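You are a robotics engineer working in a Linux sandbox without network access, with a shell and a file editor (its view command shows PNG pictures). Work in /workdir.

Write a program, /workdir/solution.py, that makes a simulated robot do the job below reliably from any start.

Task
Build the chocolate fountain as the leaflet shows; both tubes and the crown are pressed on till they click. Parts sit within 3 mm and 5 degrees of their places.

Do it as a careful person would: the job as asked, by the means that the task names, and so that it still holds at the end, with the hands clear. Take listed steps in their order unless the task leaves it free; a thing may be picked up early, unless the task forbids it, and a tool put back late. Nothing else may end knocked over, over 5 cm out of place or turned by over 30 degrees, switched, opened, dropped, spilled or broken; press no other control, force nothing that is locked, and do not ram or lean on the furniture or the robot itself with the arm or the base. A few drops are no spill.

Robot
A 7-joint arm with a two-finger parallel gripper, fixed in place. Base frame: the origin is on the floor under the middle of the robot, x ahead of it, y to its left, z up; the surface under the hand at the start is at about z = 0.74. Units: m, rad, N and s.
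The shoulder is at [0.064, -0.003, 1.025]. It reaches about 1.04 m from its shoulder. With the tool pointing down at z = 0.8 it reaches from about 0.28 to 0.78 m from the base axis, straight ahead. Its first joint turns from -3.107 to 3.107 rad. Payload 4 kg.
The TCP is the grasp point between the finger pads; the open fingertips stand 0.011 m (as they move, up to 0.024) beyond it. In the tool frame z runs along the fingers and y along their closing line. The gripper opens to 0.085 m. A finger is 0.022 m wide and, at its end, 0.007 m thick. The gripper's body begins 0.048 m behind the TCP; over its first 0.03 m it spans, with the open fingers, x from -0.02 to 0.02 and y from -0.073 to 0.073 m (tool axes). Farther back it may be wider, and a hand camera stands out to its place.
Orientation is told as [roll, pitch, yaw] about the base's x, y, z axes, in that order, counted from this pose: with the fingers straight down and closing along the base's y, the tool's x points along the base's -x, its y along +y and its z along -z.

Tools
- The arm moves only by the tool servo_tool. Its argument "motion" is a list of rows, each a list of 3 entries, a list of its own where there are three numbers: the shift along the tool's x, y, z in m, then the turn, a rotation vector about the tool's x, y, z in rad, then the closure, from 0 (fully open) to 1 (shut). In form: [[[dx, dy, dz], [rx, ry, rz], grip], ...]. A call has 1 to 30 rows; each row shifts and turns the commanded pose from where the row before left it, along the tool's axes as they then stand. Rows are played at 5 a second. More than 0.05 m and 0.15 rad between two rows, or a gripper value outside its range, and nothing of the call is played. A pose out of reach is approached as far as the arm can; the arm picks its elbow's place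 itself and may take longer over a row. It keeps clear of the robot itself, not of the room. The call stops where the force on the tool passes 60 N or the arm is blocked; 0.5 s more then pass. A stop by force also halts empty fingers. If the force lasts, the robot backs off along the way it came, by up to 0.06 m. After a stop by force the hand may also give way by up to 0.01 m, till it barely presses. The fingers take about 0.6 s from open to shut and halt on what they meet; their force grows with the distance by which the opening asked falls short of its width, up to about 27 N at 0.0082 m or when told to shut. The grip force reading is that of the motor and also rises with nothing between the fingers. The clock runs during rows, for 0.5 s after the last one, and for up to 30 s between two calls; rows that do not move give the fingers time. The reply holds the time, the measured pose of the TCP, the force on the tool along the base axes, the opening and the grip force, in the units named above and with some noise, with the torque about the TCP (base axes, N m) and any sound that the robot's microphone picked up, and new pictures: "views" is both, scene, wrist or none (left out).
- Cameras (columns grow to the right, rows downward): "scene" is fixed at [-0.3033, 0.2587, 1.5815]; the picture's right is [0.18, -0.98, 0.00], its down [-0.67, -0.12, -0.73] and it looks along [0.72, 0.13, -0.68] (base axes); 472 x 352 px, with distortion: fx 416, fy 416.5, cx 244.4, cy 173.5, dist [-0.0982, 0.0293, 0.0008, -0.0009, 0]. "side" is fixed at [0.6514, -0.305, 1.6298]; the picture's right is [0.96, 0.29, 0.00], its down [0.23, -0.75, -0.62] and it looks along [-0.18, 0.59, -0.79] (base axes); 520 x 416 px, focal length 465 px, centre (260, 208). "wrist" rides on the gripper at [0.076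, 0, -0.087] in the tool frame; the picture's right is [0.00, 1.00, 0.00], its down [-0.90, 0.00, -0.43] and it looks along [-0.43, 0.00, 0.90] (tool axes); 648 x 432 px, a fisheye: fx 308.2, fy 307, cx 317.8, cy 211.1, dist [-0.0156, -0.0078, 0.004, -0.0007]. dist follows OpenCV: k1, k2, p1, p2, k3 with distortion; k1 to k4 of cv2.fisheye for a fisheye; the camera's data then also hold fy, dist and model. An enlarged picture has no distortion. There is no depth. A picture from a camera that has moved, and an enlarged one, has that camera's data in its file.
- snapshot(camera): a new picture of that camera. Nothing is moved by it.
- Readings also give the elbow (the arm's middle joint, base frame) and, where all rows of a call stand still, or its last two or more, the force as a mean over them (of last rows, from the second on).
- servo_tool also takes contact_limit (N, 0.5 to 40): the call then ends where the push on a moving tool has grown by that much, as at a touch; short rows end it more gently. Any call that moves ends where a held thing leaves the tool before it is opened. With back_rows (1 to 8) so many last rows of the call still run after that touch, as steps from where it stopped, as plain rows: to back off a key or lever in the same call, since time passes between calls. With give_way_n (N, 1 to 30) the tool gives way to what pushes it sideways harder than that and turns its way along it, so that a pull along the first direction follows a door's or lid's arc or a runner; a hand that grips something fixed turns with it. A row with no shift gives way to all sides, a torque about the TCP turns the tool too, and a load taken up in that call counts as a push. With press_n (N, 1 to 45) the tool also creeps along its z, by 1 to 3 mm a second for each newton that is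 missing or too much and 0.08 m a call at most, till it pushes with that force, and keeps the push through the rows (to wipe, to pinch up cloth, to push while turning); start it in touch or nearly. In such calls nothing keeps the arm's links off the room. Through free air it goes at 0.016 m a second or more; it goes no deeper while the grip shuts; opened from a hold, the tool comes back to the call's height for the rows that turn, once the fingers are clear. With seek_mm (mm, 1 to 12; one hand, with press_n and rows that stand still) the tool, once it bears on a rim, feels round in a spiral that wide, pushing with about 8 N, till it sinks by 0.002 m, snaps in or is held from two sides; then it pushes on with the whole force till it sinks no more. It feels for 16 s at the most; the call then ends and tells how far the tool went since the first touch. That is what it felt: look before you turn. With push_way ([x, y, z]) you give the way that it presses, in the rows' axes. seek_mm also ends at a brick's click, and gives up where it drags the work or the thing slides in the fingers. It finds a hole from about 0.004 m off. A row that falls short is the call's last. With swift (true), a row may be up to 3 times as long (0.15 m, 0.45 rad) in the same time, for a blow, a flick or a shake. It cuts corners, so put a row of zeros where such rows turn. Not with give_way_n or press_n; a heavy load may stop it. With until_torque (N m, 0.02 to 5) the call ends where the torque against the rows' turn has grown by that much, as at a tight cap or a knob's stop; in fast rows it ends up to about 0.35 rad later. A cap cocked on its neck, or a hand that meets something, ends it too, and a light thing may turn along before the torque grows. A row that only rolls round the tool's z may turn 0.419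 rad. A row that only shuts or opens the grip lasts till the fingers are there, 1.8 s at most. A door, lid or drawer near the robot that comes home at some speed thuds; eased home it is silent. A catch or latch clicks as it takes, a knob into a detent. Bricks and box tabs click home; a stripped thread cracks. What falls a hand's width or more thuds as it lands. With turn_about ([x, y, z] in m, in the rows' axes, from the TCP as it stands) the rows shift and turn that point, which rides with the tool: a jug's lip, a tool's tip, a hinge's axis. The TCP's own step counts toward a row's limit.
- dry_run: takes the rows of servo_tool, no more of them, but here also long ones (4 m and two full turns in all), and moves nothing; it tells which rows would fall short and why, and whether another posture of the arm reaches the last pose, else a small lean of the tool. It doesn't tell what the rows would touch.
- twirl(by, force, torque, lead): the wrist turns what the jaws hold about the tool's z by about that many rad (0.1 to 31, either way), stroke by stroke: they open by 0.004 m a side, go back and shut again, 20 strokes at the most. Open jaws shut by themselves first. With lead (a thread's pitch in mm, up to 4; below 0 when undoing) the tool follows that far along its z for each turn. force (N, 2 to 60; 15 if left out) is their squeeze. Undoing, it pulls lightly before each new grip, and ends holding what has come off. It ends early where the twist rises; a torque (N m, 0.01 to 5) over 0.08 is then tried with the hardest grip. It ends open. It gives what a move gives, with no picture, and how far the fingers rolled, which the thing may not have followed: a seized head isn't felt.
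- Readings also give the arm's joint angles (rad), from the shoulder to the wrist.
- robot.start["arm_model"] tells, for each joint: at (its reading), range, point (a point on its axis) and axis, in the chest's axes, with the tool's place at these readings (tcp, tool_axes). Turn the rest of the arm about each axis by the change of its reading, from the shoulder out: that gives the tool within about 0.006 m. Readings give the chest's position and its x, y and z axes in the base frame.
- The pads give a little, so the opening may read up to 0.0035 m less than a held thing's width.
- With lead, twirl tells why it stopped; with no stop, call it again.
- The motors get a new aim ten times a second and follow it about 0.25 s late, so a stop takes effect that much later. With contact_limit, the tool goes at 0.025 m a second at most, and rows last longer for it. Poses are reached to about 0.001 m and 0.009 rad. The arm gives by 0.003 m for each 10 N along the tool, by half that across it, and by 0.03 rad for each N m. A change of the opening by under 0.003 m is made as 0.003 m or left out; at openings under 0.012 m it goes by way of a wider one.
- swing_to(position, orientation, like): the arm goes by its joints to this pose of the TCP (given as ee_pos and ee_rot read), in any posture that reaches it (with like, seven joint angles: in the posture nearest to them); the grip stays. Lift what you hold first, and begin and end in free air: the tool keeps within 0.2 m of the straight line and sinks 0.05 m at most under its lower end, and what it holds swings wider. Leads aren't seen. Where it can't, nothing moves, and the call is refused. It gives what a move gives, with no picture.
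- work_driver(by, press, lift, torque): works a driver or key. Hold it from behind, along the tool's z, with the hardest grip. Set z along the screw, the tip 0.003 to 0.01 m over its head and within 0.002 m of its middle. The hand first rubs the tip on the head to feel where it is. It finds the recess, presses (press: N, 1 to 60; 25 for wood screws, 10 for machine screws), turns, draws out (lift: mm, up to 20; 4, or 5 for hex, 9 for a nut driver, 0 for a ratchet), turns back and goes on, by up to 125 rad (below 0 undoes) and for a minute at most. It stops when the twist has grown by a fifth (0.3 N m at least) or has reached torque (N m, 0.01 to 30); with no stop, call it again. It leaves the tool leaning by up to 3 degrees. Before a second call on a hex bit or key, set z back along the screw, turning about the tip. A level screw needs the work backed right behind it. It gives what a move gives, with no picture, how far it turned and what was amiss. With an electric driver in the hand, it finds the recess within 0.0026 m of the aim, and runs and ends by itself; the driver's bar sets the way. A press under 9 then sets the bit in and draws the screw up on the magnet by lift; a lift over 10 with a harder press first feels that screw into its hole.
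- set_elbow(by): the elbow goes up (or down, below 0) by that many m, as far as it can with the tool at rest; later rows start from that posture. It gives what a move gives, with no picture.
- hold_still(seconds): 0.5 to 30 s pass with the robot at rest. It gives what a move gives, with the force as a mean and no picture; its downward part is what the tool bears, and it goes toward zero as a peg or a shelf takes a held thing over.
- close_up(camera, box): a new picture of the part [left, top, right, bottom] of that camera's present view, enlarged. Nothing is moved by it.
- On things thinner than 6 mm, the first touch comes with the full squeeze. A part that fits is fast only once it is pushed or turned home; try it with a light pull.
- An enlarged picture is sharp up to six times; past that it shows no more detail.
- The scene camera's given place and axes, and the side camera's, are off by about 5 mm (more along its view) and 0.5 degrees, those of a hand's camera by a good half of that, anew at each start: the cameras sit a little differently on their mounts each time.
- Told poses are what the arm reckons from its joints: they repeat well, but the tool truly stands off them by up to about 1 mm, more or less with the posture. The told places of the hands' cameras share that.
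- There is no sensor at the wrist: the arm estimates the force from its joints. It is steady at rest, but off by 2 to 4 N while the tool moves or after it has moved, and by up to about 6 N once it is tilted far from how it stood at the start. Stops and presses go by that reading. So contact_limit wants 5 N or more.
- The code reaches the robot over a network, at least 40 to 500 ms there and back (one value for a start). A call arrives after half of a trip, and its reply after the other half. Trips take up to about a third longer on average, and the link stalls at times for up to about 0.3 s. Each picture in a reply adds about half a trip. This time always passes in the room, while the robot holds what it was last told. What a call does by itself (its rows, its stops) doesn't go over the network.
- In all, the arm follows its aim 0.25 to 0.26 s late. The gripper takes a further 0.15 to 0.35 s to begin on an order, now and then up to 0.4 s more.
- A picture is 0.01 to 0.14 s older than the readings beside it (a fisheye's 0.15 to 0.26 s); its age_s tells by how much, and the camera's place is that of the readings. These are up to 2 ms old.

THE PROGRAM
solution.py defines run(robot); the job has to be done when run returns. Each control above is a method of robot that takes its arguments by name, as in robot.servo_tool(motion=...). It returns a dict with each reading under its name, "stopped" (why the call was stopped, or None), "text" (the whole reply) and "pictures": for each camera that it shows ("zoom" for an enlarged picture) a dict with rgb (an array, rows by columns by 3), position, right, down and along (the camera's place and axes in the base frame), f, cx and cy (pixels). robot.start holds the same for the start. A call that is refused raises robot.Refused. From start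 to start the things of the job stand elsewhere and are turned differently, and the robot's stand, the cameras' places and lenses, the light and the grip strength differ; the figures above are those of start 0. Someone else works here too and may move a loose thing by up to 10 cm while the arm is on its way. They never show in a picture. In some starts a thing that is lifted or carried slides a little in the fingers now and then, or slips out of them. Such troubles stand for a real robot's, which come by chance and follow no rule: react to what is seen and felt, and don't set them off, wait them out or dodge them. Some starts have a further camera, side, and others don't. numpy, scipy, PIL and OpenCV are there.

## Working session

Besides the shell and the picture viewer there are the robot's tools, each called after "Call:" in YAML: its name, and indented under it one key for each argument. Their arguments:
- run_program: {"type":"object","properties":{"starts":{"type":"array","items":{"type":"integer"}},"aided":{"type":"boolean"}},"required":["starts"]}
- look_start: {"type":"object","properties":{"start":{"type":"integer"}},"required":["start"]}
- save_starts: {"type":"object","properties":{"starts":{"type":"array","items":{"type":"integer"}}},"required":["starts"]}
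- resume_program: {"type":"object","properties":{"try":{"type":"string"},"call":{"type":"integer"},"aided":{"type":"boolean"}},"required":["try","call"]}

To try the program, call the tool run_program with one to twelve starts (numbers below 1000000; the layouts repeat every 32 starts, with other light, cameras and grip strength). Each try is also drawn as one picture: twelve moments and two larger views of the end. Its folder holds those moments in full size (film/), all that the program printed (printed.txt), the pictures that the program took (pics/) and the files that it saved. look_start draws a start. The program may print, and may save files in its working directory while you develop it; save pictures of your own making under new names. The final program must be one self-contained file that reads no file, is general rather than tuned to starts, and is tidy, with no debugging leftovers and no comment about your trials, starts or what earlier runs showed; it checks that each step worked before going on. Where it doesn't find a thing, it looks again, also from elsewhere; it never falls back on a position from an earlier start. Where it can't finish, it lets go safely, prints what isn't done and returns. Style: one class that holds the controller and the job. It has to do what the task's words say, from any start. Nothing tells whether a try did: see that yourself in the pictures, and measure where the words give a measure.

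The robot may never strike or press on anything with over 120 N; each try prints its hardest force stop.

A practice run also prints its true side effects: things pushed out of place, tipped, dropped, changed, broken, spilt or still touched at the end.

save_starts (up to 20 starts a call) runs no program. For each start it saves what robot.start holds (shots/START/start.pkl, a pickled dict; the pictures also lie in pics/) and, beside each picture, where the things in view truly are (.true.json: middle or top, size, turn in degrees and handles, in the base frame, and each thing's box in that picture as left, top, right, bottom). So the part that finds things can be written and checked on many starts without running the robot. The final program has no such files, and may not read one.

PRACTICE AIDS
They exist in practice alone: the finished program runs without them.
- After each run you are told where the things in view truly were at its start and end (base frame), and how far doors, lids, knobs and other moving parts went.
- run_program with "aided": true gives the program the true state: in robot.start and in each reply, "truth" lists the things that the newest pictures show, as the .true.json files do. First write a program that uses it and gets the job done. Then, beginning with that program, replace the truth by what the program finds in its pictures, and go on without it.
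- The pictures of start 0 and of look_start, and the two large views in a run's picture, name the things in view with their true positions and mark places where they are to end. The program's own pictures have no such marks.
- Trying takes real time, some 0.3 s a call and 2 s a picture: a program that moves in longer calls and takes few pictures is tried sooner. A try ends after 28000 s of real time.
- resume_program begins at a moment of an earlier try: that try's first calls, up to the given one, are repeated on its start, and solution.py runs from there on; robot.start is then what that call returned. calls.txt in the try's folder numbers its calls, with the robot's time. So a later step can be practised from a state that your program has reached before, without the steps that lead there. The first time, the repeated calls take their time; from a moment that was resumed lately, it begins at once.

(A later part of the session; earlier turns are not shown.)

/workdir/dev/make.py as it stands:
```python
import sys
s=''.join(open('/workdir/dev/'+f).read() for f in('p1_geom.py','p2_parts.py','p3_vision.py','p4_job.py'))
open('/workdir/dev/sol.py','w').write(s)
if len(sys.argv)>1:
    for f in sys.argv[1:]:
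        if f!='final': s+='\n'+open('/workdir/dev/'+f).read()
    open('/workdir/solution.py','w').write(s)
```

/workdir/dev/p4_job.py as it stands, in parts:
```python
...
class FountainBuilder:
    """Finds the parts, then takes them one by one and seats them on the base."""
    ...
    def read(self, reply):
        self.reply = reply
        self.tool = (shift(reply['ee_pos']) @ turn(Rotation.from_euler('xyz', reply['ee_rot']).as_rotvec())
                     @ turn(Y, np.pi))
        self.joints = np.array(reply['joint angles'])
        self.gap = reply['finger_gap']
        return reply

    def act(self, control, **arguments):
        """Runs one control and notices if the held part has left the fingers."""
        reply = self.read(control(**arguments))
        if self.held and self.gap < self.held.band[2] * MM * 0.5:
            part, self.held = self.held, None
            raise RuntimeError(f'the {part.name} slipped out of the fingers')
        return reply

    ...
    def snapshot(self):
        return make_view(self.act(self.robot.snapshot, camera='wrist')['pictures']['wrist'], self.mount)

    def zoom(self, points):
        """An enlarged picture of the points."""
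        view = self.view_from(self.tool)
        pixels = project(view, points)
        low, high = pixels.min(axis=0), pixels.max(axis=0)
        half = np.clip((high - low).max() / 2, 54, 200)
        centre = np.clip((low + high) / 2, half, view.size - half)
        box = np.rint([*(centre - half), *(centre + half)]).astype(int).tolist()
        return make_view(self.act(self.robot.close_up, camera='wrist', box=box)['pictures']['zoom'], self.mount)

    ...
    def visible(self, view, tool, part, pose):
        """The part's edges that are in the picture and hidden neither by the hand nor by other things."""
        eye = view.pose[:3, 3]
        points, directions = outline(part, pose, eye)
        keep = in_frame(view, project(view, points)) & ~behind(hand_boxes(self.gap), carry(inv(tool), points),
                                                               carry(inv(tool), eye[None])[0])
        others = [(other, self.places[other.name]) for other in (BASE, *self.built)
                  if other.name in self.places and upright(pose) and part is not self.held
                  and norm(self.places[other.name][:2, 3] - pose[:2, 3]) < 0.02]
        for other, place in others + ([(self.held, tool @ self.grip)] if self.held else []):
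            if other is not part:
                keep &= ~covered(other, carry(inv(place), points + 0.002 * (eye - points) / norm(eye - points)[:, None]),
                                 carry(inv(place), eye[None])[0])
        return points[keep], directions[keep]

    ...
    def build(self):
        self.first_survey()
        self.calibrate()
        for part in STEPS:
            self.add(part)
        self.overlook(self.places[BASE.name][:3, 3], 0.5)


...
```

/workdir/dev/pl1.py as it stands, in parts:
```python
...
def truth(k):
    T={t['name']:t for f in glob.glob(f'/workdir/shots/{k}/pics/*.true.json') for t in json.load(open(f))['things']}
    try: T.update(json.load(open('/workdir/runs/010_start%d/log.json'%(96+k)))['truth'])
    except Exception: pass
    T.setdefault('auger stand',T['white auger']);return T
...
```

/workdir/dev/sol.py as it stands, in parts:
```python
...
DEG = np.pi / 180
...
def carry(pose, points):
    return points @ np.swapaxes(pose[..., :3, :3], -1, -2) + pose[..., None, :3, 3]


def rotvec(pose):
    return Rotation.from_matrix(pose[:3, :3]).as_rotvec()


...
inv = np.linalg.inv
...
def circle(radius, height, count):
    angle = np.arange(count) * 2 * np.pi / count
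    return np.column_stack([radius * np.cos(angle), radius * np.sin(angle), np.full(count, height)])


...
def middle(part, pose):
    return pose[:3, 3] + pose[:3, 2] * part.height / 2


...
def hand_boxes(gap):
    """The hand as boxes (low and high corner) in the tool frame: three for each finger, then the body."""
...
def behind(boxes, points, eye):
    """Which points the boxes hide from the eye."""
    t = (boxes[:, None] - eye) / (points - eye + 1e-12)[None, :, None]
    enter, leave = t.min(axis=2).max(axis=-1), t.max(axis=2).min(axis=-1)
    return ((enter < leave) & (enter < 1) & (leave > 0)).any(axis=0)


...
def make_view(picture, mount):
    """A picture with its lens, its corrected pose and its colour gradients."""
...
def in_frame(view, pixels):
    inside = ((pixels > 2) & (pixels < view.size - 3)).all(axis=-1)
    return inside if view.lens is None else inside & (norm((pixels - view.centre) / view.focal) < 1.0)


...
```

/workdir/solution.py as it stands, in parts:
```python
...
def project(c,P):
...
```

```bash
cd /workdir && sed -n 421,900p dev/p4_job.py
```

```text
            pose = self.places[AUGER.name]
            found = max((self.fit(view, AUGER, pose @ turn(Z, spin * DEG), freedom(1, 1, 1, 0.7, 0.7))
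                         for spin in range(0, 360, 90)), key=lambda fit: fit.score)
            self.note(AUGER, found.pose)
        return self.places[part.name]

    def locate(self, part):
        """Makes sure that the part, and the things around it, are where they are thought to be."""
        self.survey()
        for needed in (BASE, part):
            if needed.name not in self.places:
                raise RuntimeError(f'the {needed.name} is nowhere to be seen')
        self.overlook(middle(part, self.places[part.name]))
        view = self.snapshot()
        for name, pose in list(self.places.items()):
            thing = self.things[name]
            if thing in (BASE, LEAFLET, AUGER, *self.built) or norm(pose[:2, 3] - view.pose[:2, 3]) > 0.3:
                continue
            found = self.fit_on_table(view, thing, pose)
            if found.count > 50 and found.score < FOUND:
                found = self.fit_on_table(self.zoom_on(thing, pose), thing, pose)
                if found.score < FOUND:
                    self.forget(thing)
        self.search(view)
        self.survey()
        if part.name not in self.places:
            raise RuntimeError(f'the {part.name} is nowhere to be seen')

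    def check_grip(self):
        """Measures how the held part sits in the fingers."""
        part, pose = self.held, self.tool @ self.grip
        view = self.zoom_on(part, pose, 0.01)
        pose = self.tool @ self.grip
        pivot = carry(pose, np.mean(part.band[:2]) * MM * Z[None])[0]
        play = freedom(3, 0.5, 3, 0.5, 3, 0.5, frame=self.tool)
        found = max((self.fit(view, part, twisted(pose, np.r_[np.zeros(3), pitch * DEG * self.tool[:3, 1]], pivot),
                              play, pivot) for pitch in (0, -8, 8, -16, 16)), key=lambda fit: fit.score)
        if found.score < FOUND:
            raise RuntimeError(f'the {part.name} cannot be made out in the fingers')
        self.grip = inv(self.tool) @ found.pose

    # ------------------------------------------------------------ planning

    def clear_height(self):
        """The height at which a part's foot passes over the fountain."""
        return TABLE + max(part.seat * MM + part.height for part in (BASE, *self.built)) + 0.04

    def plan_put(self, part, grip, gap, goal):
        """The cost of putting the part at the goal with this grip, and the best tool pose for it."""
        tools = goal @ turn(Z, np.arange(0, 360, 90 if part is AUGER else 10) * DEG) @ inv(grip)
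        above = self.clear_height() - goal[2, 3] if goal[2, 3] > TABLE + 0.05 else LIFT
        paths = np.stack([shift(above * Z) @ tools, shift(0.04 * Z) @ tools, tools,
                          tools @ shift(-STANDOFF / 2 * Z), tools @ shift(-STANDOFF * Z)], axis=1)
        cost, index = self.easiest(paths, gap, self.obstacles([part.name]))
        return cost, None if index is None else tools[index]

    def plan_take(self, part, pose, goal):
        """The best grip (the part's pose in the tool frame) and opening for moving the part to the goal, if any."""
        standing = abs(pose[2, 2]) > 0.9
        level = 0.0 if standing else np.arctan2(pose[2, 1], pose[2, 0])
        spins = turn(Z, level + np.arange(0, 360, 10) * DEG)
        options = [(lean, style) for lean in np.arange(-175, 180, 5) * DEG for style in GRIPS]
        holds = np.vstack([spins @ grip_pose(part, lean, style[1]) for lean, style in options])
        tools = pose @ holds
        paths = np.stack([tools, tools @ shift(-STANDOFF / 2 * Z), shift(LIFT * Z) @ tools,
                          tools @ shift(-STANDOFF * Z)], axis=1)
        costs = self.strain(paths) + np.repeat([1.5 * abs(lean) + 0.3 * (lean < 0 and standing) + style[2]
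                                                for lean, style in options], len(spins))
        costs += 3 * np.abs(tools[:, 2, 1]) + 0.9 * np.arccos(np.clip(-tools[:, 2, 2], -1, 1)) * (not upright(pose))
        costs[(tools[:, 2, 2] > -0.4) | (np.abs(tools[:, 2, 1]) > 0.55)] = np.inf
        points = np.vstack([self.obstacles([part.name]), carry(pose, part.cloud)])
        best, choice, putting = np.inf, None, {}
        for index in np.argsort(costs):
            if costs[index] >= best - 0.2:
                break
            gap = part.band[2] * MM + options[index // len(spins)][1][0]
            key = index if part is AUGER else index // len(spins)
            if np.isfinite(putting.get(key, 0)):
                cost = costs[index] + self.crowding(paths[index], gap, points)
                if cost < best and key not in putting:
                    putting[key] = self.plan_put(part, inv(holds[index]), gap, goal)[0]
                if cost + putting.get(key, 0) < best:
                    best, choice = cost + putting[key], (inv(holds[index]), gap)
        return choice

    # ------------------------------------------------------------ handling

    def take(self, part, grip, gap):
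        """Grips the part and lifts it."""
        self.travel(self.places[part.name] @ inv(grip) @ shift(-STANDOFF * Z))
        self.opening = gap
        self.set_gap(gap)
        for back in (0.04, 0.0):
            before = self.places[part.name]
            pose = self.measure(part)
            if part is AUGER and not self.auger_is_loose:
                grip = grip @ turn(Z, np.round(rotvec(inv(before) @ pose)[2] / (90 * DEG)) * 90 * DEG)
            tool = pose @ inv(grip) @ shift(-back * Z)
            if not self.glide(tool, step=0.005, contact_limit=8):
                raise RuntimeError(f'the hand met something on its way to the {part.name}')
            self.settle_at(tool)
        self.set_gap(0)
        if abs(self.gap - part.band[2] * MM) > 0.004:
            raise RuntimeError(f'the fingers did not close on the {part.name}')
        self.held, self.grip = part, inv(self.tool) @ pose
        self.vacated.append(self.places.pop(part.name))
        self.auger_is_loose |= part is AUGER
        self.glide(shift(LIFT * Z) @ self.tool, step=0.01)

    def height_over(self, goal):
        return (self.tool @ self.grip)[2, 3] - goal[2, 3]

    def line_up(self, goal, height):
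        """The tool pose that holds the part upright at this height over the goal, turned as little as need be."""
        now = inv(goal) @ self.tool @ self.grip
        spin = np.arctan2(now[1, 0] - now[0, 1], now[0, 0] + now[1, 1])
        if self.held is AUGER:
            spin = np.round(spin / (90 * DEG)) * 90 * DEG
        return shift(height * Z) @ goal @ turn(Z, spin) @ inv(self.grip)

    def look_past_load(self, hover):
        """Measures the fountain's place from the pose nearest to the hover pose where the load does not hide it."""
        part = self.landmark()
        offsets = sorted(0.04 * (np.array(list(np.ndindex(13, 13, 3))) - [6, 6, 0]), key=norm)
        points = self.obstacles()
        for tool in shift(offsets) @ hover:
            if np.isfinite(self.strain(tool[None])):
                edges = self.visible(self.view_from(tool), tool, part, self.places[part.name])[0]
                wide = norm(edges[:, :2] - self.places[part.name][:2, 3]) > 0.055
                if wide.sum() > 90 and self.room(tool, self.gap, points, (self.held, self.grip)).min() > 0.03:
                    self.travel(tool)
                    return self.check_fountain()
        raise RuntimeError('the fountain cannot be seen past the load')

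    def seat(self, part):
        """Brings the held part over the fountain and lowers it onto its seat."""
        self.check_grip()
        goal = seat_pose(part, self.places[BASE.name])
        tool = self.plan_put(part, self.grip, self.opening, goal)[1]
        if tool is None:
            raise RuntimeError(f'the {part.name} cannot be seated with this grip')
        hover = self.clear_height() - goal[2, 3]
        self.look_past_load(shift(hover * Z) @ tool)
        tool = shift((seat_pose(part, self.places[BASE.name]) - goal)[:3, 3]) @ tool
        goal = seat_pose(part, self.places[BASE.name])
        if norm(self.tool[:3, 3] - tool[:3, 3] - hover * Z) > 0.015:
            self.travel(shift(hover * Z) @ tool)
        for height in (hover - 0.03, min(0.048, hover - 0.03)):
            if self.height_over(goal) > height + 0.01:
                self.check_grip()
                self.settle_at(self.line_up(goal, self.height_over(goal)))
                if not self.glide(self.line_up(goal, height), step=0.005, contact_limit=7):
                    raise RuntimeError(f'the {part.name} caught on the fountain')
        self.check_grip()
        self.settle_at(self.line_up(goal, self.height_over(goal)))
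        self.glide(self.line_up(goal, -0.008), step=0.003, contact_limit=7)
        if self.height_over(goal) > 0.005:
            raise RuntimeError(f'the {part.name} caught on the fountain')
        if part.clicks:
            self.press_home(part)
        self.let_go(goal)

    def press_home(self, part):
        """Pushes the held part down till it clicks."""
        for _ in range(14):
            self.glide(shift(-0.002 * Z) @ self.tool, step=0.001)
            if 'snap' in str(self.reply.get('heard')) or self.reply['ft_force'][2] > 40:
                break

    def let_go(self, pose):
        """Eases off, opens the fingers and draws the hand back from the part, which is now at the pose."""
        part = self.held
        for _ in range(4):
            push = self.reply['ft_force'][2]
            if push < 5:
                break
            self.glide(shift((push - 2) / 2500 * Z) @ self.tool, step=0.003)
        self.held = None
        self.set_gap(self.opening)
        self.places[part.name] = pose
        self.glide(self.tool @ shift(-STANDOFF * Z), step=0.01)

    def check_seated(self, part):
        goal = self.places[part.name]
        view = self.zoom_on(part, goal)
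        found = self.fit(view, part, goal, freedom(1.5, 1.5, 4, 2, 2))
        self.built.append(part)

    def add(self, part):
        if part is AUGER:
            self.find_pin()
        self.locate(part)
        plan = self.plan_take(part, self.places[part.name], seat_pose(part, self.places[BASE.name]))
        if plan is None:
            raise RuntimeError(f'the {part.name} cannot be reached')
        self.take(part, *plan)
        self.seat(part)
        self.check_seated(part)

    def build(self):
        self.first_survey()
        self.calibrate()
        for part in STEPS:
            self.add(part)
        self.overlook(self.places[BASE.name][:3, 3], 0.5)


def run(robot):
    FountainBuilder(robot).build()
```

```bash
cd /workdir && cat dev/dv.py dev/mont.py; ls runs; ls runs/009_start0 runs/009_start0/pics | head -40; python - <<'E'
import json,glob
f=sorted(glob.glob('/workdir/shots/0/pics/*scene*.true.json'))
print(f)
print(open(f[0]).read()[:2500])
E
```

```text
import sys,json,glob,os,time,pickle
import numpy as np, cv2
def load(p):
    p=p[:-4] if p.endswith('.png') else p
    c=json.load(open(p+'.json')); c['rgb']=cv2.imread(p+'.png')[:,:,::-1].copy(); return c
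def draw(view,pts,project,col=(0,255,0),im=None,r=10):
    im=view.rgb[:,:,::-1].astype(np.uint8).copy() if im is None else im
    for u in project(view,pts):
        if np.abs(u).max()<5000: cv2.circle(im,tuple(int(a*8) for a in u),r,col,-1,cv2.LINE_AA,3)
    return im
def tile(ims,cols,scale=1,out='/workdir/dev/t.png'):
    h=max(i.shape[0] for i in ims);w=max(i.shape[1] for i in ims);o=[]
    for i in ims:
        c=np.zeros((h,w,3),np.uint8);c[:i.shape[0],:i.shape[1]]=i
        o.append(cv2.resize(c,None,fx=scale,fy=scale,interpolation=cv2.INTER_AREA))
    while len(o)%cols:o.append(o[0]*0)
    cv2.imwrite(out,np.vstack([np.hstack(o[i:i+cols]) for i in range(0,len(o),cols)]))
def label(im,t,s=1.0):
    cv2.putText(im,t,(4,int(28*s)),0,s,(0,255,255),2); return im
import sys,cv2,numpy as np,glob
def mont(files,cols,out,scale=1,label=True):
    ims=[cv2.imread(f) for f in files]
    h=max(i.shape[0] for i in ims);w=max(i.shape[1] for i in ims)
    o=[]
    for f,i in zip(files,ims):
        c=np.zeros((h,w,3),np.uint8);c[:i.shape[0],:i.shape[1]]=i
        if scale!=1:c=cv2.resize(c,None,fx=scale,fy=scale,interpolation=cv2.INTER_AREA if scale<1 else cv2.INTER_CUBIC)
        if label:cv2.putText(c,f.split('/')[-1][:-4],(3,14),0,.5,(0,255,255),1)
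        o.append(c)
    while len(o)%cols:o.append(o[0]*0)
    cv2.imwrite(out,np.vstack([np.hstack(o[i:i+cols]) for i in range(0,len(o),cols)]))
if __name__=='__main__':
    mont(sys.argv[3:],int(sys.argv[1]),'dev/t.png',float(sys.argv[2]))
003_start0
004_start14
005_start14
006_start0
007_start0
008_start0
009_start0
010_start100
010_start101
010_start102
010_start103
010_start104
010_start105
010_start106
010_start107
010_start96
010_start97
010_start98
010_start99
runs/009_start0:
calls.txt
film
film.png
pics
printed.txt
solution.py

runs/009_start0/pics:
045_side.json
045_side.png
048_wrist.json
048_wrist.png
050_wrist.json
050_wrist.png
053_wrist.json
053_wrist.png
054_side.json
054_side.png
055_zoom.json
055_zoom.png
062_wrist.json
062_wrist.png
066_wrist.json
066_wrist.png
069_wrist.json
069_wrist.png
072_side.json
072_side.png
090_side.json
090_side.png
091_wrist.json
091_wrist.png
092_wrist.json
092_wrist.png
093_side.json
093_side.png
094_zoom.json
094_zoom.png
102_wrist.json
['/workdir/shots/0/pics/000_scene.true.json']
{"time_s": 0.0, "things": [{"name": "fountain base", "centre": [0.452, 0.368, 0.789], "size": [0.15, 0.15, 0.098], "yaw": -146.0, "tilt": 0, "foot_top_z": [0.74, 0.838], "box": [228, 172, 283, 225]}, {"name": "steel basin", "centre": [0.285, 0.488, 0.754], "size": [0.172, 0.172, 0.028], "yaw": -47.0, "tilt": 0, "foot_top_z": [0.74, 0.768], "box": [161, 214, 232, 271]}, {"name": "white auger", "centre": [0.133, 0.604, 0.814], "size": [0.025, 0.025, 0.133], "yaw": -13.0, "tilt": 0, "foot_top_z": [0.748, 0.881], "box": [114, 256, 133, 293]}, {"name": "large tier", "centre": [0.605, 0.227, 0.757], "size": [0.124, 0.124, 0.034], "yaw": -29.0, "tilt": 0, "foot_top_z": [0.74, 0.774], "box": [290, 158, 332, 187]}, {"name": "medium tier", "centre": [0.828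, 0.216, 0.756], "size": [0.1, 0.1, 0.031], "yaw": -12.0, "tilt": 0, "foot_top_z": [0.74, 0.771], "box": [304, 116, 334, 137]}, {"name": "small tier", "centre": [0.385, 0.2, 0.754], "size": [0.076, 0.076, 0.028], "yaw": -90.0, "tilt": 0, "foot_top_z": [0.74, 0.768], "box": [301, 218, 331, 244]}, {"name": "long tube", "centre": [0.438, 0.103, 0.789], "size": [0.041, 0.041, 0.098], "yaw": -34.0, "tilt": 0, "foot_top_z": [0.74, 0.838], "box": [348, 191, 368, 226]}, {"name": "stepped tube", "centre": [0.691, 0.06, 0.76], "size": [0.048, 0.048, 0.07], "yaw": -63.0, "tilt": 97, "foot_top_z": [0.732, 0.788], "box": [354, 148, 382, 164]}, {"name": "steel crown", "centre": [0.234, 0.328, 0.752], "size": [0.052, 0.052, 0.024], "yaw": 97.0, "tilt": 0, "foot_top_z": [0.74, 0.764], "box": [247, 260, 269, 282]}, {"name": "auger stand", "centre": [0.133, 0.604, 0.752], "size": [0.07, 0.07, 0.024], "yaw": -13.0, "tilt": 0, "foot_top_z": [0.74, 0.764], "box": [107, 272, 153, 312]}]}
```

```bash
cd /workdir && cat dev/base.py | head -80; cat dev/pl1.py; head -20 runs/009_start0/calls.txt
```

```text
import numpy as np, cv2
from scipy.spatial.transform import Rotation as Rot, Slerp
R0=np.diag([-1.,1.,-1.])
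def tool_R(r): return Rot.from_euler('xyz',r['ee_rot']).as_matrix()@R0
def frame(z,y):
    z=np.array(z,float);z/=np.linalg.norm(z);y=np.array(y,float);y-=z*(y@z);y/=np.linalg.norm(y)
    return np.column_stack([np.cross(y,z),y,z])
class B:
    def __init__(s,robot):
        s.robot=robot; s.r=robot.start; s.grip=0.; s.truth={}; s.upd(s.r)
    def upd(s,r):
        s.r=r; s.p=np.array(r['ee_pos']); s.R=tool_R(r)
        for t in r.get('truth',[]) or []: s.truth[t['name']]=t
        return r
    def rows(s,p,R,step=.04,turn=.14,p0=None,Rs=None):
        p0=s.p if p0 is None else p0; Rs=s.R if Rs is None else Rs
        rv=Rot.from_matrix(Rs.T@R).as_rotvec()
        n=max(1,int(np.ceil(np.linalg.norm(p-p0)/step)),int(np.ceil(np.linalg.norm(rv)/turn)))
        out=[];Rc=Rs
        for i in range(n):
            out.append([(Rc.T@(p-p0)/n).tolist(),(rv/n).tolist(),s.grip]); Rc=Rc@Rot.from_rotvec(rv/n).as_matrix()
        return out
    def move(s,p,R=None,step=.04,views=None,**k):
        p=np.array(p,float);R=s.R if R is None else R
        rows=s.rows(p,R,step)
        while rows:
            a=dict(k); 
            if views and len(rows)<=30: a['views']=views
            r=s.upd(s.robot.servo_tool(motion=rows[:30],**a)); rows=rows[30:]
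            if r['stopped']: break
        print('move',np.round(p,4),'->',r['ee_pos'],'roterr %.4f'%Rot.from_matrix(s.R.T@R).magnitude(),r['ft_force'],r['stopped'],r['joint angles'],'t',r['t'])
        return r
CAM=np.array([.076,0,-.087]); AL=np.array([-.43,0,.903])
def look(target,dirn,dist,y=None):
    dirn=np.array(dirn,float);dirn/=np.linalg.norm(dirn)
    if y is None: y=np.cross([0,0,1.],dirn)
    Rc=frame(dirn,y)
    R=Rc@Rot.from_rotvec([0,np.arctan2(.43,.903),0]).as_matrix()
    p=np.array(target)-dirn*dist-R@CAM
    return p,R
def project(c,P):
    P=np.asarray(P,float); d=P-np.array(c['position'])
    x,y,z=d@np.array(c['right']),d@np.array(c['down']),d@np.array(c['along'])
    m=c.get('model'); k=c.get('dist')
    if m=='fisheye':
        r=np.hypot(x,y)+1e-12; th=np.arctan2(r,z); t2=th*th
        td=th*(1+t2*(k[0]+t2*(k[1]+t2*(k[2]+t2*k[3])))); a,b=x/r*td,y/r*td
    else:
        a,b=x/z,y/z
        if m=='radial':
            r2=a*a+b*b; g=1+r2*(k[0]+r2*(k[1]+r2*k[4]))
            a,b=a*g+2*k[2]*a*b+k[3]*(r2+2*a*a),b*g+k[2]*(r2+2*b*b)+2*k[3]*a*b
    return np.stack([c['f']*a+c['cx'],c.get('fy',c['f'])*b+c['cy']],-1)
def zoom(robot,name,c,P,rad):
    u=project(c,P); h=c['f']*rad/np.linalg.norm(np.array(P)-c['position'])
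    H,W=c['rgb'].shape[:2]
    box=[max(0,u[0]-h),max(0,u[1]-h),min(W,u[0]+h),min(H,u[1]+h)]
    r=robot.close_up(camera=name,box=[int(round(v)) for v in box]); print('zoom',np.round(box),r['text'])
    return r['pictures']['zoom']
def rpy(R): return Rot.from_matrix(R@R0).as_euler('xyz').tolist()
def toolR(az,tilt=0.,flip=False):
    """tool leaning so that it points toward azimuth az; camera on the upper/far side"""
    u=np.array([np.cos(az),np.sin(az),0]); z=u*np.sin(tilt)+np.array([0,0,-np.cos(tilt)])
    y=np.cross(u,[0,0,1.])
    return frame(z,-y if flip else y)
class B2(B):
    def swing(s,p,R,**k):
        r=s.upd(s.robot.swing_to(position=[float(v) for v in p],orientation=rpy(R),**k))
        print('swing',np.round(p,4),'->',r['ee_pos'],'roterr %.4f'%Rot.from_matrix(s.R.T@R).magnitude(),r['stopped'],r['joint angles'],'t',r['t']); return r
    def gap(s,g,n=4,**k):
        s.grip=float(np.clip(1-g/.085,0,1))
        r=s.upd(s.robot.servo_tool(motion=[[[0,0,0],[0,0,0],s.grip]]*n,**k)); print('gap',g,r['finger_gap'],r['grip_force'],r['ee_pos'],r['ft_force'],r['t']); return r
    def exact(s,p,R,**k):
        s.move(p,R,**k); return s.move(p,R)
    def show(s,r=None):
        r=r or s.r; print('   ',' | '.join(l for l in r['text'].split('\n') if not l.startswith(('chest','elbow','joint','ee_rot'))))
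    def tr(s,n):
        r=s.robot.snapshot(camera='side')
        for t in r['truth']: s.truth[t['name']]=t
        print('TRUTH',s.truth[n]); return s.truth[n]
import sys; sys.path.insert(0,'/workdir/dev')
from dv import *
from sol import *
np.set_printoptions(suppress=True,linewidth=200)
N={'base':'fountain base','basin':'steel basin','auger':'white auger','crown':'steel crown','leaflet':'fountain leaflet'}
def truth(k):
    T={t['name']:t for f in glob.glob(f'/workdir/shots/{k}/pics/*.true.json') for t in json.load(open(f))['things']}
    try: T.update(json.load(open('/workdir/runs/010_start%d/log.json'%(96+k)))['truth'])
    except Exception: pass
    T.setdefault('auger stand',T['white auger']);return T
def world(k,flip=0):
    b=FountainBuilder(SimpleNamespace(start=pickle.load(open(f'/workdir/shots/{k}/start.pkl','rb'))));T=truth(k)
    b.pin_yaw=T['fountain base']['yaw']*DEG
    for n,p in b.things.items():
        t=T.get(N.get(n,n))
        if t is None or p is AUGER: continue
        if p is LEAFLET: b.places[n]=shift([*t['centre'][:2],TABLE])@turn(Z,(t['yaw']+90)*DEG)
        else: b.note(p,resting(p,t['centre'],p.rests[0]*DEG if t['tilt']>45 else 0,(t['yaw']+180*flip*(t['tilt']>45))*DEG))
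    return b
def lean(grip): 
    h=inv(grip);return np.degrees(np.arctan2(h[2,0],-h[2,2]))
if __name__=='__main__':
  for k in range(int(sys.argv[1]),int(sys.argv[2])):
   for flip in (0,1):
    b=world(k,flip);o=[]
    for part in STEPS:
        if flip==0 or 'tube' in part.name:
            t0=time.time();goal=seat_pose(part,b.places['base']);g=b.plan_take(part,b.places[part.name],goal)
            if g is None:o.append('%s NONE(%.1fs)'%(part.name[:4],time.time()-t0))
            else:
                g,gap=g;P=b.places[part.name];o.append('%s %3.0f%s%s'%(part.name[:2],lean(g),'n' if gap<part.band[2]*MM+.01 else '',' roll%.0f'%np.degrees(np.arcsin((P@inv(g))[2,1])) if abs((P@inv(g))[2,1])>.05 else '')+('(%.0fs)'%(time.time()-t0) if time.time()-t0>4 else ''))
        b.built.append(part);b.note(BASE,b.places['base']);b.auger_is_loose|=part is AUGER
    print(k if not flip else ' //',' | '.join(o),end='\n' if flip else '')
1 6.2 s swing_to
2 8.1 s servo_tool
3 8.3 s close_up
4 13.2 s swing_to
5 13.4 s close_up
6 15.6 s servo_tool
7 17.8 s servo_tool
8 19.8 s servo_tool
9 21.8 s servo_tool
10 23.8 s servo_tool
11 25.9 s servo_tool
12 31.1 s swing_to
13 32.7 s servo_tool
14 35.4 s servo_tool
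15 36.3 s servo_tool
16 38.4 s servo_tool
17 40.0 s servo_tool
18 41.8 s servo_tool
19 42.8 s servo_tool
20 46.7 s servo_tool
```

```bash
cd /workdir && cat > dev/tail.py <<'E'

# ---- DEV
import time as _time, traceback as _tb, pickle as _pk
_N={'base':'fountain base','basin':'steel basin','auger':'white auger','crown':'steel crown','leaflet':'fountain leaflet'}
np.set_printoptions(suppress=True,linewidth=200)
_LOG=open('log.txt','w')
def _log(*a):
    print(*a,file=_LOG); _LOG.flush()
class _Proxy:
    def __init__(s,robot): s._r=robot; s.start=robot.start; s.Refused=robot.Refused; s.n=0; s.truth={}
    def __getattr__(s,name):
        f=getattr(s._r,name)
        def call(**k):
            s.n+=1
            try: r=f(**k)
            except s.Refused as e:
                _log('  #%d %s REFUSED %s'%(s.n,name,e)); raise
            for t in r.get('truth') or []: s.truth[t['name']]=dict(t,n=s.n)
            o={a:b for a,b in k.items() if a not in('motion','position','orientation','like','box','camera')}
            if 'motion' in k:
                m=k['motion']; o['rows']=len(m); o['d']=np.round(np.sum([x[0] for x in m],axis=0)*1e3,1).tolist()
                o['r']=np.round(np.sum([x[1] for x in m],axis=0)/DEG,1).tolist()
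            if name not in('close_up','snapshot') or r.get('heard'):
                _log('  #%d %.1f %s %s -> p%s f%s gap %.1f gf %.0f %s %s'%(s.n,r['t'],name[:5],o or '',np.round(np.array(r['ee_pos'])*1e3,1).tolist(),r['ft_force'],r['finger_gap']*1e3,r['grip_force'],'STOP '+str(r['stopped']) if r['stopped'] else '','HEARD '+str(r['heard']) if r.get('heard') else ''))
            if r.get('heard') or r['stopped'] or 'seek_mm' in k: _log('     TEXT',' | '.join(l for l in r['text'].split('\n') if not l.startswith(('chest','elbow','joint','ee_','t:','ft_','finger','grip_','truth')))[:500])
            return r
        return call
def _ang(p):
    return 'tilt %.1f az %.0f yaw %.1f'%(np.degrees(np.arccos(np.clip(p[2,2],-1,1))),np.degrees(np.arctan2(p[1,2],p[0,2])),np.degrees(np.arctan2(p[1,0],p[0,0])))
class Dev(FountainBuilder):
    depth=0; fits=None
    def fit(s,view,part,pose,play,pivot=None):
        f=FountainBuilder.fit(s,view,part,pose,play,pivot)
        if s.fits is not None: s.fits.append((view,part,pose,f))
        return f
    def report(s,name):
        best={}
        for view,part,pose,f in s.fits:
            k=(id(view),part.name if name not in('search',) else '')
            if k not in best or f.score*min(f.count/100,1)>best[k][3].score*min(best[k][3].count/100,1): best[k]=(view,part,pose,f)
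        for view,part,pose,f in best.values():
            t=s.robot.truth.get(_N.get(part.name,part.name)); m=middle(part,f.pose)
            e=' ERR %s tilt %s yaw %s (#%d)'%(np.round((m-t['centre'])*1e3,1),t['tilt'],t['yaw'],t['n']) if t else ''
            _log('    fit[%s] %s %s score %.2f n %d at %s moved %s %s%s'%(name,'zoom' if view.lens is None else 'wide',part.name,f.score,f.count,np.round(m*1e3,1),np.round((m-middle(part,pose))*1e3,1),_ang(f.pose),e))
            if view.lens is None and name not in('search','calibrate'):
                im=view.rgb[:,:,::-1].astype(np.uint8).copy()
                for u in project(view,s.shown.get(id(f),np.zeros((0,3)))):
                    if np.abs(u).max()<5000: cv2.circle(im,tuple(int(a*8) for a in u),9,(0,255,0),-1,cv2.LINE_AA,3)
                cv2.putText(im,'%d %s %.2f'%(s.robot.n,name,f.score),(4,28),0,1,(0,255,255),2)
                cv2.imwrite('ov_%03d_%s.jpg'%(s.robot.n,part.name.replace(' ','_')),im)
        s.fits=[]
_fit0=Dev.fit
def _fit1(s,view,part,pose,play,pivot=None):
    f=_fit0(s,view,part,pose,play,pivot)
    if view.lens is None and f.score>0.1: s.shown[id(f)]=s.visible(view,s.tool,part,f.pose)[0]
    return f
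Dev.fit=_fit1; Dev.shown={}
def _wrap(name,fits):
    f=getattr(FountainBuilder,name)
    def g(s,*a,**k):
        _log('%s%s %s'%('>'*(s.depth+1),name,' '.join(x.name for x in a if hasattr(x,'name'))))
        s.depth+=1; keep=s.fits; t0=_time.process_time()
        if fits: s.fits=[]
        try:
            r=f(s,*a,**k)
            if name=='plan_take' and r is not None:
                h=inv(r[0]); _log('    plan lean %.0f gap %.0f cpu %.1f'%(np.degrees(np.arctan2(np.hypot(h[0,2],h[1,2])*np.sign(h[2,0]),-h[2,2])),r[1]*1e3,_time.process_time()-t0))
            if name=='calibrate': _log('    mount',np.round(s.mount[:3,3]*1e3,1),np.round(rotvec(s.mount)/DEG,2))
            if name=='find_pin': _log('    pin yaw',np.degrees(s.pin_yaw))
            return r
        except Exception as e:
            _log('    EXC in',name,repr(e)); raise
        finally:
            s.depth-=1
            if fits: s.report(name); s.fits=keep
    setattr(Dev,name,g)
for _n in 'first_survey survey add take seat press_home let_go plan_take look_past_load attempt recover put_back relocate lower press_with_fingers finish'.split():
    if hasattr(FountainBuilder,_n): _wrap(_n,False)
for _n in 'search calibrate find_pin check_fountain measure locate check_grip check_seated inspect'.split():
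    if hasattr(FountainBuilder,_n): _wrap(_n,True)
def run(robot):
    b=Dev(_Proxy(robot)); t0=_time.process_time()
    try: b.build()
    except Exception:
        _log(_tb.format_exc()); print(_tb.format_exc()[-300:])
    _log('END t %.0f calls %d cpu %.0f'%(b.reply['t'],b.robot.n,_time.process_time()-t0))
E
python dev/make.py tail.py && python -c "
import ast;ast.parse(open('/workdir/solution.py').read())"
```

```text
(no output)
```

Call:
run_program:
  starts: [0]
  aided: true

```text
start 0: the program crashed; ended at 12 s after 5 calls; force stops 0; side effects: none; picture: runs/011_start0/film.png
truly, at the start (base frame, m): fountain base middle [0.452, 0.368, 0.789], turned -146.0 degrees; steel basin middle [0.285, 0.488, 0.754], turned -47.0 degrees; white auger middle [0.133, 0.604, 0.814], turned -13.0 degrees; large tier middle [0.605, 0.227, 0.757], turned -29.0 degrees; medium tier middle [0.828, 0.216, 0.756], turned -12.0 degrees; small tier middle [0.385, 0.2, 0.754], turned -90.0 degrees; long tube middle [0.438, 0.103, 0.789], turned -34.0 degrees; stepped tube middle [0.691, 0.06, 0.76], turned -63.0 degrees; steel crown middle [0.234, 0.328, 0.752], turned 97.0 degrees; auger stand middle [0.133, 0.604, 0.752], turned -13.0 degrees
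truly, at the end (base frame, m): fountain base middle [0.452, 0.368, 0.789], turned -146.0 degrees; steel basin middle [0.285, 0.488, 0.754], turned -47.0 degrees; white auger middle [0.133, 0.604, 0.814], turned -13.0 degrees; large tier middle [0.605, 0.227, 0.757], turned -29.0 degrees; medium tier middle [0.828, 0.216, 0.756], turned -12.0 degrees; small tier middle [0.385, 0.2, 0.754], turned -90.0 degrees; long tube middle [0.438, 0.103, 0.789], turned -34.0 degrees; stepped tube middle [0.691, 0.06, 0.76], turned -63.0 degrees; steel crown middle [0.234, 0.328, 0.752], turned 97.0 degrees
^^^^^^^^^^^^^^
  File "solution.py", line 487, in act
    reply = self.read(control(**arguments))
  File "solution.py", line 479, in read
    self.tool = (shift(reply['ee_pos']) @ turn(Rotation.from_euler('xyz', reply['ee_rot']).as_rotvec())
                       ~~~~~^^^^^^^^^^
KeyError: 'ee_pos'

Traceback (most recent call last):
  File "solution.py", line 1131, in run
    _log('END t %.0f calls %d cpu %.0f'%(b.reply['t'],b.robot.n,_time.process_time()-t0))
                                         ~~~~~~~^^^^^
KeyError: 't'
```

```bash
cd /workdir && cat runs/009_start0/pics/092_wrist.json; echo; cat runs/009_start0/pics/094_zoom.json; echo
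python - <<'E'
import re
s=open('dev/p4_job.py').read()
s=s.replace("make_view(self.act(self.robot.snapshot, camera='wrist')['pictures']['wrist'], self.mount)","make_view(self.robot.snapshot(camera='wrist')['pictures']['wrist'], self.mount)")
s=s.replace("make_view(self.act(self.robot.close_up, camera='wrist', box=box)['pictures']['zoom'], self.mount)","make_view(self.robot.close_up(camera='wrist', box=box)['pictures']['zoom'], self.mount)")
open('dev/p4_job.py','w').write(s)
E
python dev/make.py tail.py
```

```text
{"position": [0.5065, 0.42, 1.1146], "right": [0.6824, -0.7309, -0.0007], "down": [-0.6584, -0.6151, 0.4338], "along": [-0.3175, -0.2956, -0.901], "f": 308.2, "cx": 317.8, "cy": 211.1, "fy": 307.0, "dist": [-0.0156, -0.0078, 0.004, -0.0007], "model": "fisheye", "age_s": 0.245}
{"position": [0.6514, -0.305, 1.6298], "right": [0.9575, 0.2883, 0.0], "down": [0.2263, -0.7517, -0.6195], "along": [-0.1786, 0.5932, -0.785], "f": 2126.1, "cx": 253.1, "cy": 388.6, "age_s": 0.054}
```

Call:
run_program:
  starts: [0]
  aided: true

```text
start 0: the program ran to its end; ended at 19 s after 22 calls; force stops 0; side effects: none; picture: runs/012_start0/film.png
truly, at the start (base frame, m): fountain base middle [0.452, 0.368, 0.789], turned -146.0 degrees; steel basin middle [0.285, 0.488, 0.754], turned -47.0 degrees; white auger middle [0.133, 0.604, 0.814], turned -13.0 degrees; large tier middle [0.605, 0.227, 0.757], turned -29.0 degrees; medium tier middle [0.828, 0.216, 0.756], turned -12.0 degrees; small tier middle [0.385, 0.2, 0.754], turned -90.0 degrees; long tube middle [0.438, 0.103, 0.789], turned -34.0 degrees; stepped tube middle [0.691, 0.06, 0.76], turned -63.0 degrees; steel crown middle [0.234, 0.328, 0.752], turned 97.0 degrees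; auger stand middle [0.133, 0.604, 0.752], turned -13.0 degrees
truly, at the end (base frame, m): fountain base middle [0.452, 0.368, 0.789], turned -146.0 degrees; steel basin middle [0.285, 0.488, 0.754], turned -47.0 degrees; white auger middle [0.133, 0.604, 0.814], turned -13.0 degrees; large tier middle [0.605, 0.227, 0.757], turned -29.0 degrees; medium tier middle [0.828, 0.216, 0.756], turned -12.0 degrees; small tier middle [0.385, 0.2, 0.754], turned -90.0 degrees; long tube middle [0.438, 0.103, 0.789], turned -34.0 degrees; stepped tube middle [0.691, 0.06, 0.76], turned -63.0 degrees; steel crown middle [0.234, 0.328, 0.752], turned 97.0 degrees
.py", line 1060, in call
    try: r=f(**k)
           ~^^^^^
    return self._answer()
           ~~~~~~~~~~~~^^
Refused: it found no way there; nothing moved
```

```bash
cd /workdir && cat runs/012_start0/log.txt | cut -c1-220
```

```text
>first_survey 
  #1 1.2 servo {'rows': 3, 'd': [0.1, -0.0, -62.8], 'r': [-0.0, 0.0, 0.0]} -> p[287.6, 358.4, 1099.9] f[2.5, 0.8, -1.3] gap 85.1 gf 0  
  #2 3.5 servo {'rows': 4, 'd': [0.0, 0.0, 0.0], 'r': [0.0, 0.0, 0.0]} -> p[287.6, 358.4, 1099.6] f[2.5, 0.8, -1.0] gap 0.0 gf 22  
  #3 10.5 swing  -> p[321.6, 412.9, 1128.5] f[0.9, 1.2, 1.9] gap 0.0 gf 22  
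  #4 11.7 hold_ {'seconds': 0.5} -> p[321.6, 412.8, 1128.6] f[1.3, 1.2, 2.0] gap 0.0 gf 22  
>>search 
    fit[search] zoom base score 0.00 n 0 at [445.  375.7 789. ] moved [0. 0. 0.] tilt 0.0 az 0 yaw 0.0 ERR [-7.   7.7  0. ] tilt 0 yaw -146.0 (#21)
    fit[search] zoom auger stand score 0.00 n 0 at [136.  609.7 752. ] moved [0. 0. 0.] tilt 0.0 az 0 yaw 0.0
    fit[search] zoom auger stand score 0.00 n 0 at [685.   69.7 752. ] moved [0. 0. 0.] tilt 0.0 az 0 yaw 0.0
    fit[search] zoom auger stand score 0.00 n 0 at [493.  405.7 752. ] moved [0. 0. 0.] tilt 0.0 az 0 yaw 0.0
    fit[search] zoom auger stand score 0.00 n 0 at [451.  408.7 752. ] moved [0. 0. 0.] tilt 0.0 az 0 yaw 0.0
    fit[search] zoom auger stand score 0.00 n 0 at [496.  330.7 752. ] moved [0. 0. 0.] tilt 0.0 az 0 yaw 0.0
    fit[search] wide basin score 0.00 n 0 at [450.2 363.1 754. ] moved [0. 0. 0.] tilt 0.0 az 0 yaw 0.0 ERR [ 165.2 -124.9    0. ] tilt 0 yaw -47.0 (#21)
    fit[search] zoom base score 0.00 n 0 at [652.  114.7 789. ] moved [0. 0. 0.] tilt 0.0 az 0 yaw 0.0 ERR [ 200.  -253.3    0. ] tilt 0 yaw -146.0 (#21)
    fit[search] zoom base score 0.00 n 0 at [682.   75.7 789. ] moved [0. 0. 0.] tilt 0.0 az 0 yaw 0.0 ERR [ 230.  -292.3    0. ] tilt 0 yaw -146.0 (#21)
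    fit[search] zoom base score 0.00 n 0 at [493.  333.7 789. ] moved [0. 0. 0.] tilt 0.0 az 0 yaw 0.0 ERR [ 41.  -34.3   0. ] tilt 0 yaw -146.0 (#21)
    fit[search] zoom base score 0.00 n 0 at [412.  408.7 789. ] moved [0. 0. 0.] tilt 0.0 az 0 yaw 0.0 ERR [-40.   40.7   0. ] tilt 0 yaw -146.0 (#21)
    fit[search] zoom base score 0.00 n 0 at [457.  318.7 789. ] moved [0. 0. 0.] tilt 0.0 az 0 yaw 0.0 ERR [  5.  -49.3   0. ] tilt 0 yaw -146.0 (#21)
    fit[search] zoom base score 0.00 n 0 at [496.  405.7 789. ] moved [0. 0. 0.] tilt 0.0 az 0 yaw 0.0 ERR [44.  37.7  0. ] tilt 0 yaw -146.0 (#21)
    fit[search] zoom base score 0.00 n 0 at [430.  642.7 789. ] moved [0. 0. 0.] tilt 0.0 az 0 yaw 0.0 ERR [-22.  274.7   0. ] tilt 0 yaw -146.0 (#21)
    fit[search] zoom base score 0.00 n 0 at [661.  102.7 789. ] moved [0. 0. 0.] tilt 0.0 az 0 yaw 0.0 ERR [ 209.  -265.3    0. ] tilt 0 yaw -146.0 (#21)
    fit[search] zoom base score 0.00 n 0 at [439.  321.7 789. ] moved [0. 0. 0.] tilt 0.0 az 0 yaw 0.0 ERR [-13.  -46.3   0. ] tilt 0 yaw -146.0 (#21)
    fit[search] zoom base score 0.00 n 0 at [457.  423.7 789. ] moved [0. 0. 0.] tilt 0.0 az 0 yaw 0.0 ERR [ 5.  55.7  0. ] tilt 0 yaw -146.0 (#21)
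  #22 swing_to REFUSED it found no way there; nothing moved
    EXC in first_survey Refused('it found no way there; nothing moved')
Traceback (most recent call last):
  File "solution.py", line 1128, in run
    try: b.build()
         ~~~~~~~^^
  File "solution.py", line 1036, in build
    self.first_survey()
    ~~~~~~~~~~~~~~~~~^^
  File "solution.py", line 1110, in g
    r=f(s,*a,**k)
  File "solution.py", line 760, in first_survey
    self.overlook(self.around(angle * DEG, distance), 0.5)
    ~~~~~~~~~~~~~^^^^^^^^^^^^^^^^^^^^^^^^^^^^^^^^^^^^^^^^^
  File "solution.py", line 740, in overlook
    return self.travel(pose)
           ~~~~~~~~~~~^^^^^^
  File "solution.py", line 612, in travel
    self.swing(target, goal)
    ~~~~~~~~~~^^^^^^^^^^^^^^
  File "solution.py", line 617, in swing
    reply = self.act(self.robot.swing_to, position=target[:3, 3].tolist(), orientation=angles.tolist(),
  File "solution.py", line 487, in act
    reply = self.read(control(**arguments))
                      ~~~~~~~^^^^^^^^^^^^^
  File "solution.py", line 1060, in call
    try: r=f(**k)
           ~^^^^^
Refused: it found no way there; nothing moved

END t 12 calls 22 cpu 3
```

```bash
cd /workdir && python - <<'E'
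s=open('dev/p4_job.py').read()
s=s.replace("""        keep = in_frame(view, project(view, points)) & ~behind(hand_boxes(self.gap), carry(inv(tool), points),
                                                               carry(inv(tool), eye[None])[0])
""","""        keep = in_frame(view, project(view, points))
        keep &= ~behind(hand_boxes(self.gap)[:8], carry(inv(tool), points), carry(inv(tool), eye[None])[0])
""")
open('dev/p4_job.py','w').write(s)
s=open('dev/tail.py').read()
s=s.replace("_log('  #%d %s REFUSED %s'%(s.n,name,e)); raise","_log('  #%d %s REFUSED %s'%(s.n,name,e),{a:np.round(b,3).tolist() for a,b in k.items() if a!='motion'},s.q); raise")
s=s.replace("            for t in r.get('truth')","            s.q=r.get('joint angles',s.q)\n            for t in r.get('truth')")
s=s.replace("s.n=0;","s.n=0; s.q=None;")
s=s.replace("            if 'motion' in k:","            if 'like' in k: o['like']=np.round(k['like'],2).tolist(); o['dq']=np.round(np.array(s.q)-k['like'],2).tolist()\n            if 'motion' in k:")
open('dev/tail.py','w').write(s)
E
python dev/make.py tail.py; cat dev/e6.py; cat runs/010_start96/printed.txt | head -30 | cut -c1-200
```

```text
import json
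def run(robot):
    b=B2(robot); arm=Arm(robot.start); log=[]
    T={n:np.array(t['centre']) for n,t in b.truth.items()}
    base=T['fountain base']; az=lambda c:np.arctan2(c[1],c[0]-.06); at=lambda c,z:np.array([c[0],c[1],.74+z])
    def swing(p,R):
        q=arm.ik(p,R,[az(p),.5,0,1.4,0,1.2,0])
        try: b.swing(p,R,like=q.tolist())
        except Exception as e: print('FAIL',e,q); b.move(p,R)
    def snap():
        r=robot.snapshot(camera='wrist')
        for t in r['truth']: b.truth[t['name']]=t
        return r['pictures']['wrist']
    b.move([b.p[0],b.p[1],1.13])
    a0=az(base); A=a0+np.radians([35,0,-35])
    for a in A:
        p=np.array([.06+.43*np.cos(a),.43*np.sin(a),1.13]); swing(p,toolR(a,np.radians(28))); c=snap()
        for n,t in b.truth.items():
            if n in('auger stand','fountain leaflet'): continue
            if np.argmin(abs(A-az(t['centre'])))==list(A).index(a):
                try: zoom(robot,'wrist',c,np.array(t['centre']),max(t['size'])*.5+.02); log.append(n)
                except Exception as e: print(e)
    for da,h in((-2,.17),(0,.17),(2,.17),(1.5,.28),(-1.5,.28)):
        b.move(at(base,max(h,.17) if da!=-2 else .3),toolR(a0+da*.5,0)) if da in(-2,-1.5) else None
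        b.move(at(base,h),toolR(a0+da,0)); c=snap(); zoom(robot,'wrist',c,at(base,.06),.085); log.append('cal')
    json.dump({'truth':b.truth,'log':log},open('log.json','w'))
move [0.0832 0.4549 1.13  ] -> [0.0831, 0.4551, 1.1298] roterr 0.0020 [0.8, 1.3, -1.6] None [1.485, 0.342, -0.051, 1.171, 0.016, 1.625, 1.614] t 1.2
swing [0.1475 0.421  1.13  ] -> [0.147, 0.4213, 1.1301] roterr 0.0014 None [1.286, -0.061, -0.07, 1.763, -0.009, 0.951, 0.01] t 6.6
zoom [328. 120. 457. 249.] 4.46 times; it has an f, cx and cy of its own
zoom [225.  64. 342. 181.] 4.75 times; it has an f, cx and cy of its own
zoom [354. 258. 410. 314.] 7.84 times; it has an f, cx and cy of its own
swing [0.3731 0.2947 1.13  ] -> [0.3736, 0.2945, 1.1301] roterr 0.0027 None [0.738, -0.065, -0.01, 1.768, -0.005, 0.948, 0.012] t 9.6
zoom [255. 109. 382. 236.] 4.83 times; it has an f, cx and cy of its own
zoom [330. 241. 401. 312.] 7.84 times; it has an f, cx and cy of its own
swing [0.4855 0.0618 1.13  ] -> [0.4855, 0.0612, 1.1302] roterr 0.0034 None [0.244, -0.066, 0.101, 1.768, 0.003, 0.953, 0.0] t 12.4
zoom [182. 106. 279. 203.] 5.68 times; it has an f, cx and cy of its own
zoom [226.   6. 298.  78.] 5.73 times; it has an f, cx and cy of its own
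zoom [241. 223. 333. 316.] 6.45 times; it has an f, cx and cy of its own
zoom [305.  84. 371. 150.] 7.84 times; it has an f, cx and cy of its own
move [0.451 0.368 1.04 ] -> [0.4509, 0.3687, 1.0389] roterr 0.0033 [0.2, 0.1, 1.1] None [0.691, 0.571, -0.12, 1.105, 0.068, 1.471, -1.045] t 15.6
move [0.451 0.368 0.91 ] -> [0.4517, 0.3676, 0.9103] roterr 0.0061 [1.5, 0.4, -0.2] None [0.819, 0.654, 0.117, 1.375, -0.077, 1.121, -1.936] t 17.8
zoom [194.  65. 443. 313.] 2.23 times; it has an f, cx and cy of its own
move [0.451 0.368 0.91 ] -> [0.4505, 0.3683, 0.9105] roterr 0.0054 [-0.3, 1.0, -0.5] None [0.545, 0.682, -0.372, 1.377, 0.258, 1.124, -0.197] t 21.6
zoom [196.  67. 443. 315.] 2.26 times; it has an f, cx and cy of its own
move [0.451 0.368 0.91 ] -> [0.4502, 0.3679, 0.9097] roterr 0.0086 [-0.7, 1.2, -0.5] None [0.304, 0.817, -0.871, 1.365, 0.625, 1.239, 1.543] t 25.4
zoom [192.  68. 440. 316.] 2.25 times; it has an f, cx and cy of its own
move [0.451 0.368 1.02 ] -> [0.4508, 0.3684, 1.0212] roterr 0.0032 [0.0, 0.9, -0.5] None [0.377, 0.686, -0.782, 1.136, 0.464, 1.491, 1.18] t 27.2
zoom [235.  69. 400. 234.] 3.52 times; it has an f, cx and cy of its own
move [0.451 0.368 1.02 ] -> [0.4516, 0.3685, 1.0194] roterr 0.0073 [-0.9, 0.9, -1.1] None [0.613, 0.585, -0.265, 1.161, 0.148, 1.408, -0.85] t 31.6
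move [0.451 0.368 1.02 ] -> [0.4508, 0.3683, 1.0192] roterr 0.0050 [0.3, 0.9, -0.2] None [0.707, 0.576, -0.087, 1.154, 0.047, 1.419, -1.534] t 33.4
zoom [234.  66. 400. 232.] 3.49 times; it has an f, cx and cy of its own
```

Call:
run_program:
  starts: [0]
  aided: true

```text
start 0: the program ran to its end; ended at 172 s after 114 calls; force stops 0; side effects: fountain auger is still touched; picture: runs/013_start0/film.png
truly, at the start (base frame, m): fountain base middle [0.452, 0.368, 0.789], turned -146.0 degrees; steel basin middle [0.285, 0.488, 0.754], turned -47.0 degrees; white auger middle [0.133, 0.604, 0.814], turned -13.0 degrees; large tier middle [0.605, 0.227, 0.757], turned -29.0 degrees; medium tier middle [0.828, 0.216, 0.756], turned -12.0 degrees; small tier middle [0.385, 0.2, 0.754], turned -90.0 degrees; long tube middle [0.438, 0.103, 0.789], turned -34.0 degrees; stepped tube middle [0.691, 0.06, 0.76], turned -63.0 degrees; steel crown middle [0.234, 0.328, 0.752], turned 97.0 degrees; auger stand middle [0.133, 0.604, 0.752], turned -13.0 degrees
truly, at the end (base frame, m): fountain base middle [0.452, 0.368, 0.789], turned -146.0 degrees; steel basin middle [0.452, 0.368, 0.816], turned -66.0 degrees; white auger middle [0.132, 0.604, 0.875], turned -13.0 degrees; large tier middle [0.605, 0.227, 0.757], turned -29.0 degrees; medium tier middle [0.828, 0.216, 0.756], turned -12.0 degrees; small tier middle [0.385, 0.2, 0.754], turned -90.0 degrees; long tube middle [0.438, 0.103, 0.789], turned -34.0 degrees; stepped tube middle [0.691, 0.06, 0.76], turned -63.0 degrees; steel crown middle [0.234, 0.328, 0.752], turned 97.0 degrees; auger stand middle [0.133, 0.604, 0.752], turned -13.0 degrees; fountain leaflet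 middle [0.506, 0.703, 0.873], turned -36.0 degrees
 line 972, in seat
    self.check_grip()
    ~~~~~~~~~~~~~~~^^
  File "solution.py", line 1112, in g
    r=f(s,*a,**k)
  File "solution.py", line 874, in check_grip
    raise RuntimeError(f'the {part.name} cannot be made out in the fingers')
RuntimeError: the auger cannot be made out in the fingers
```

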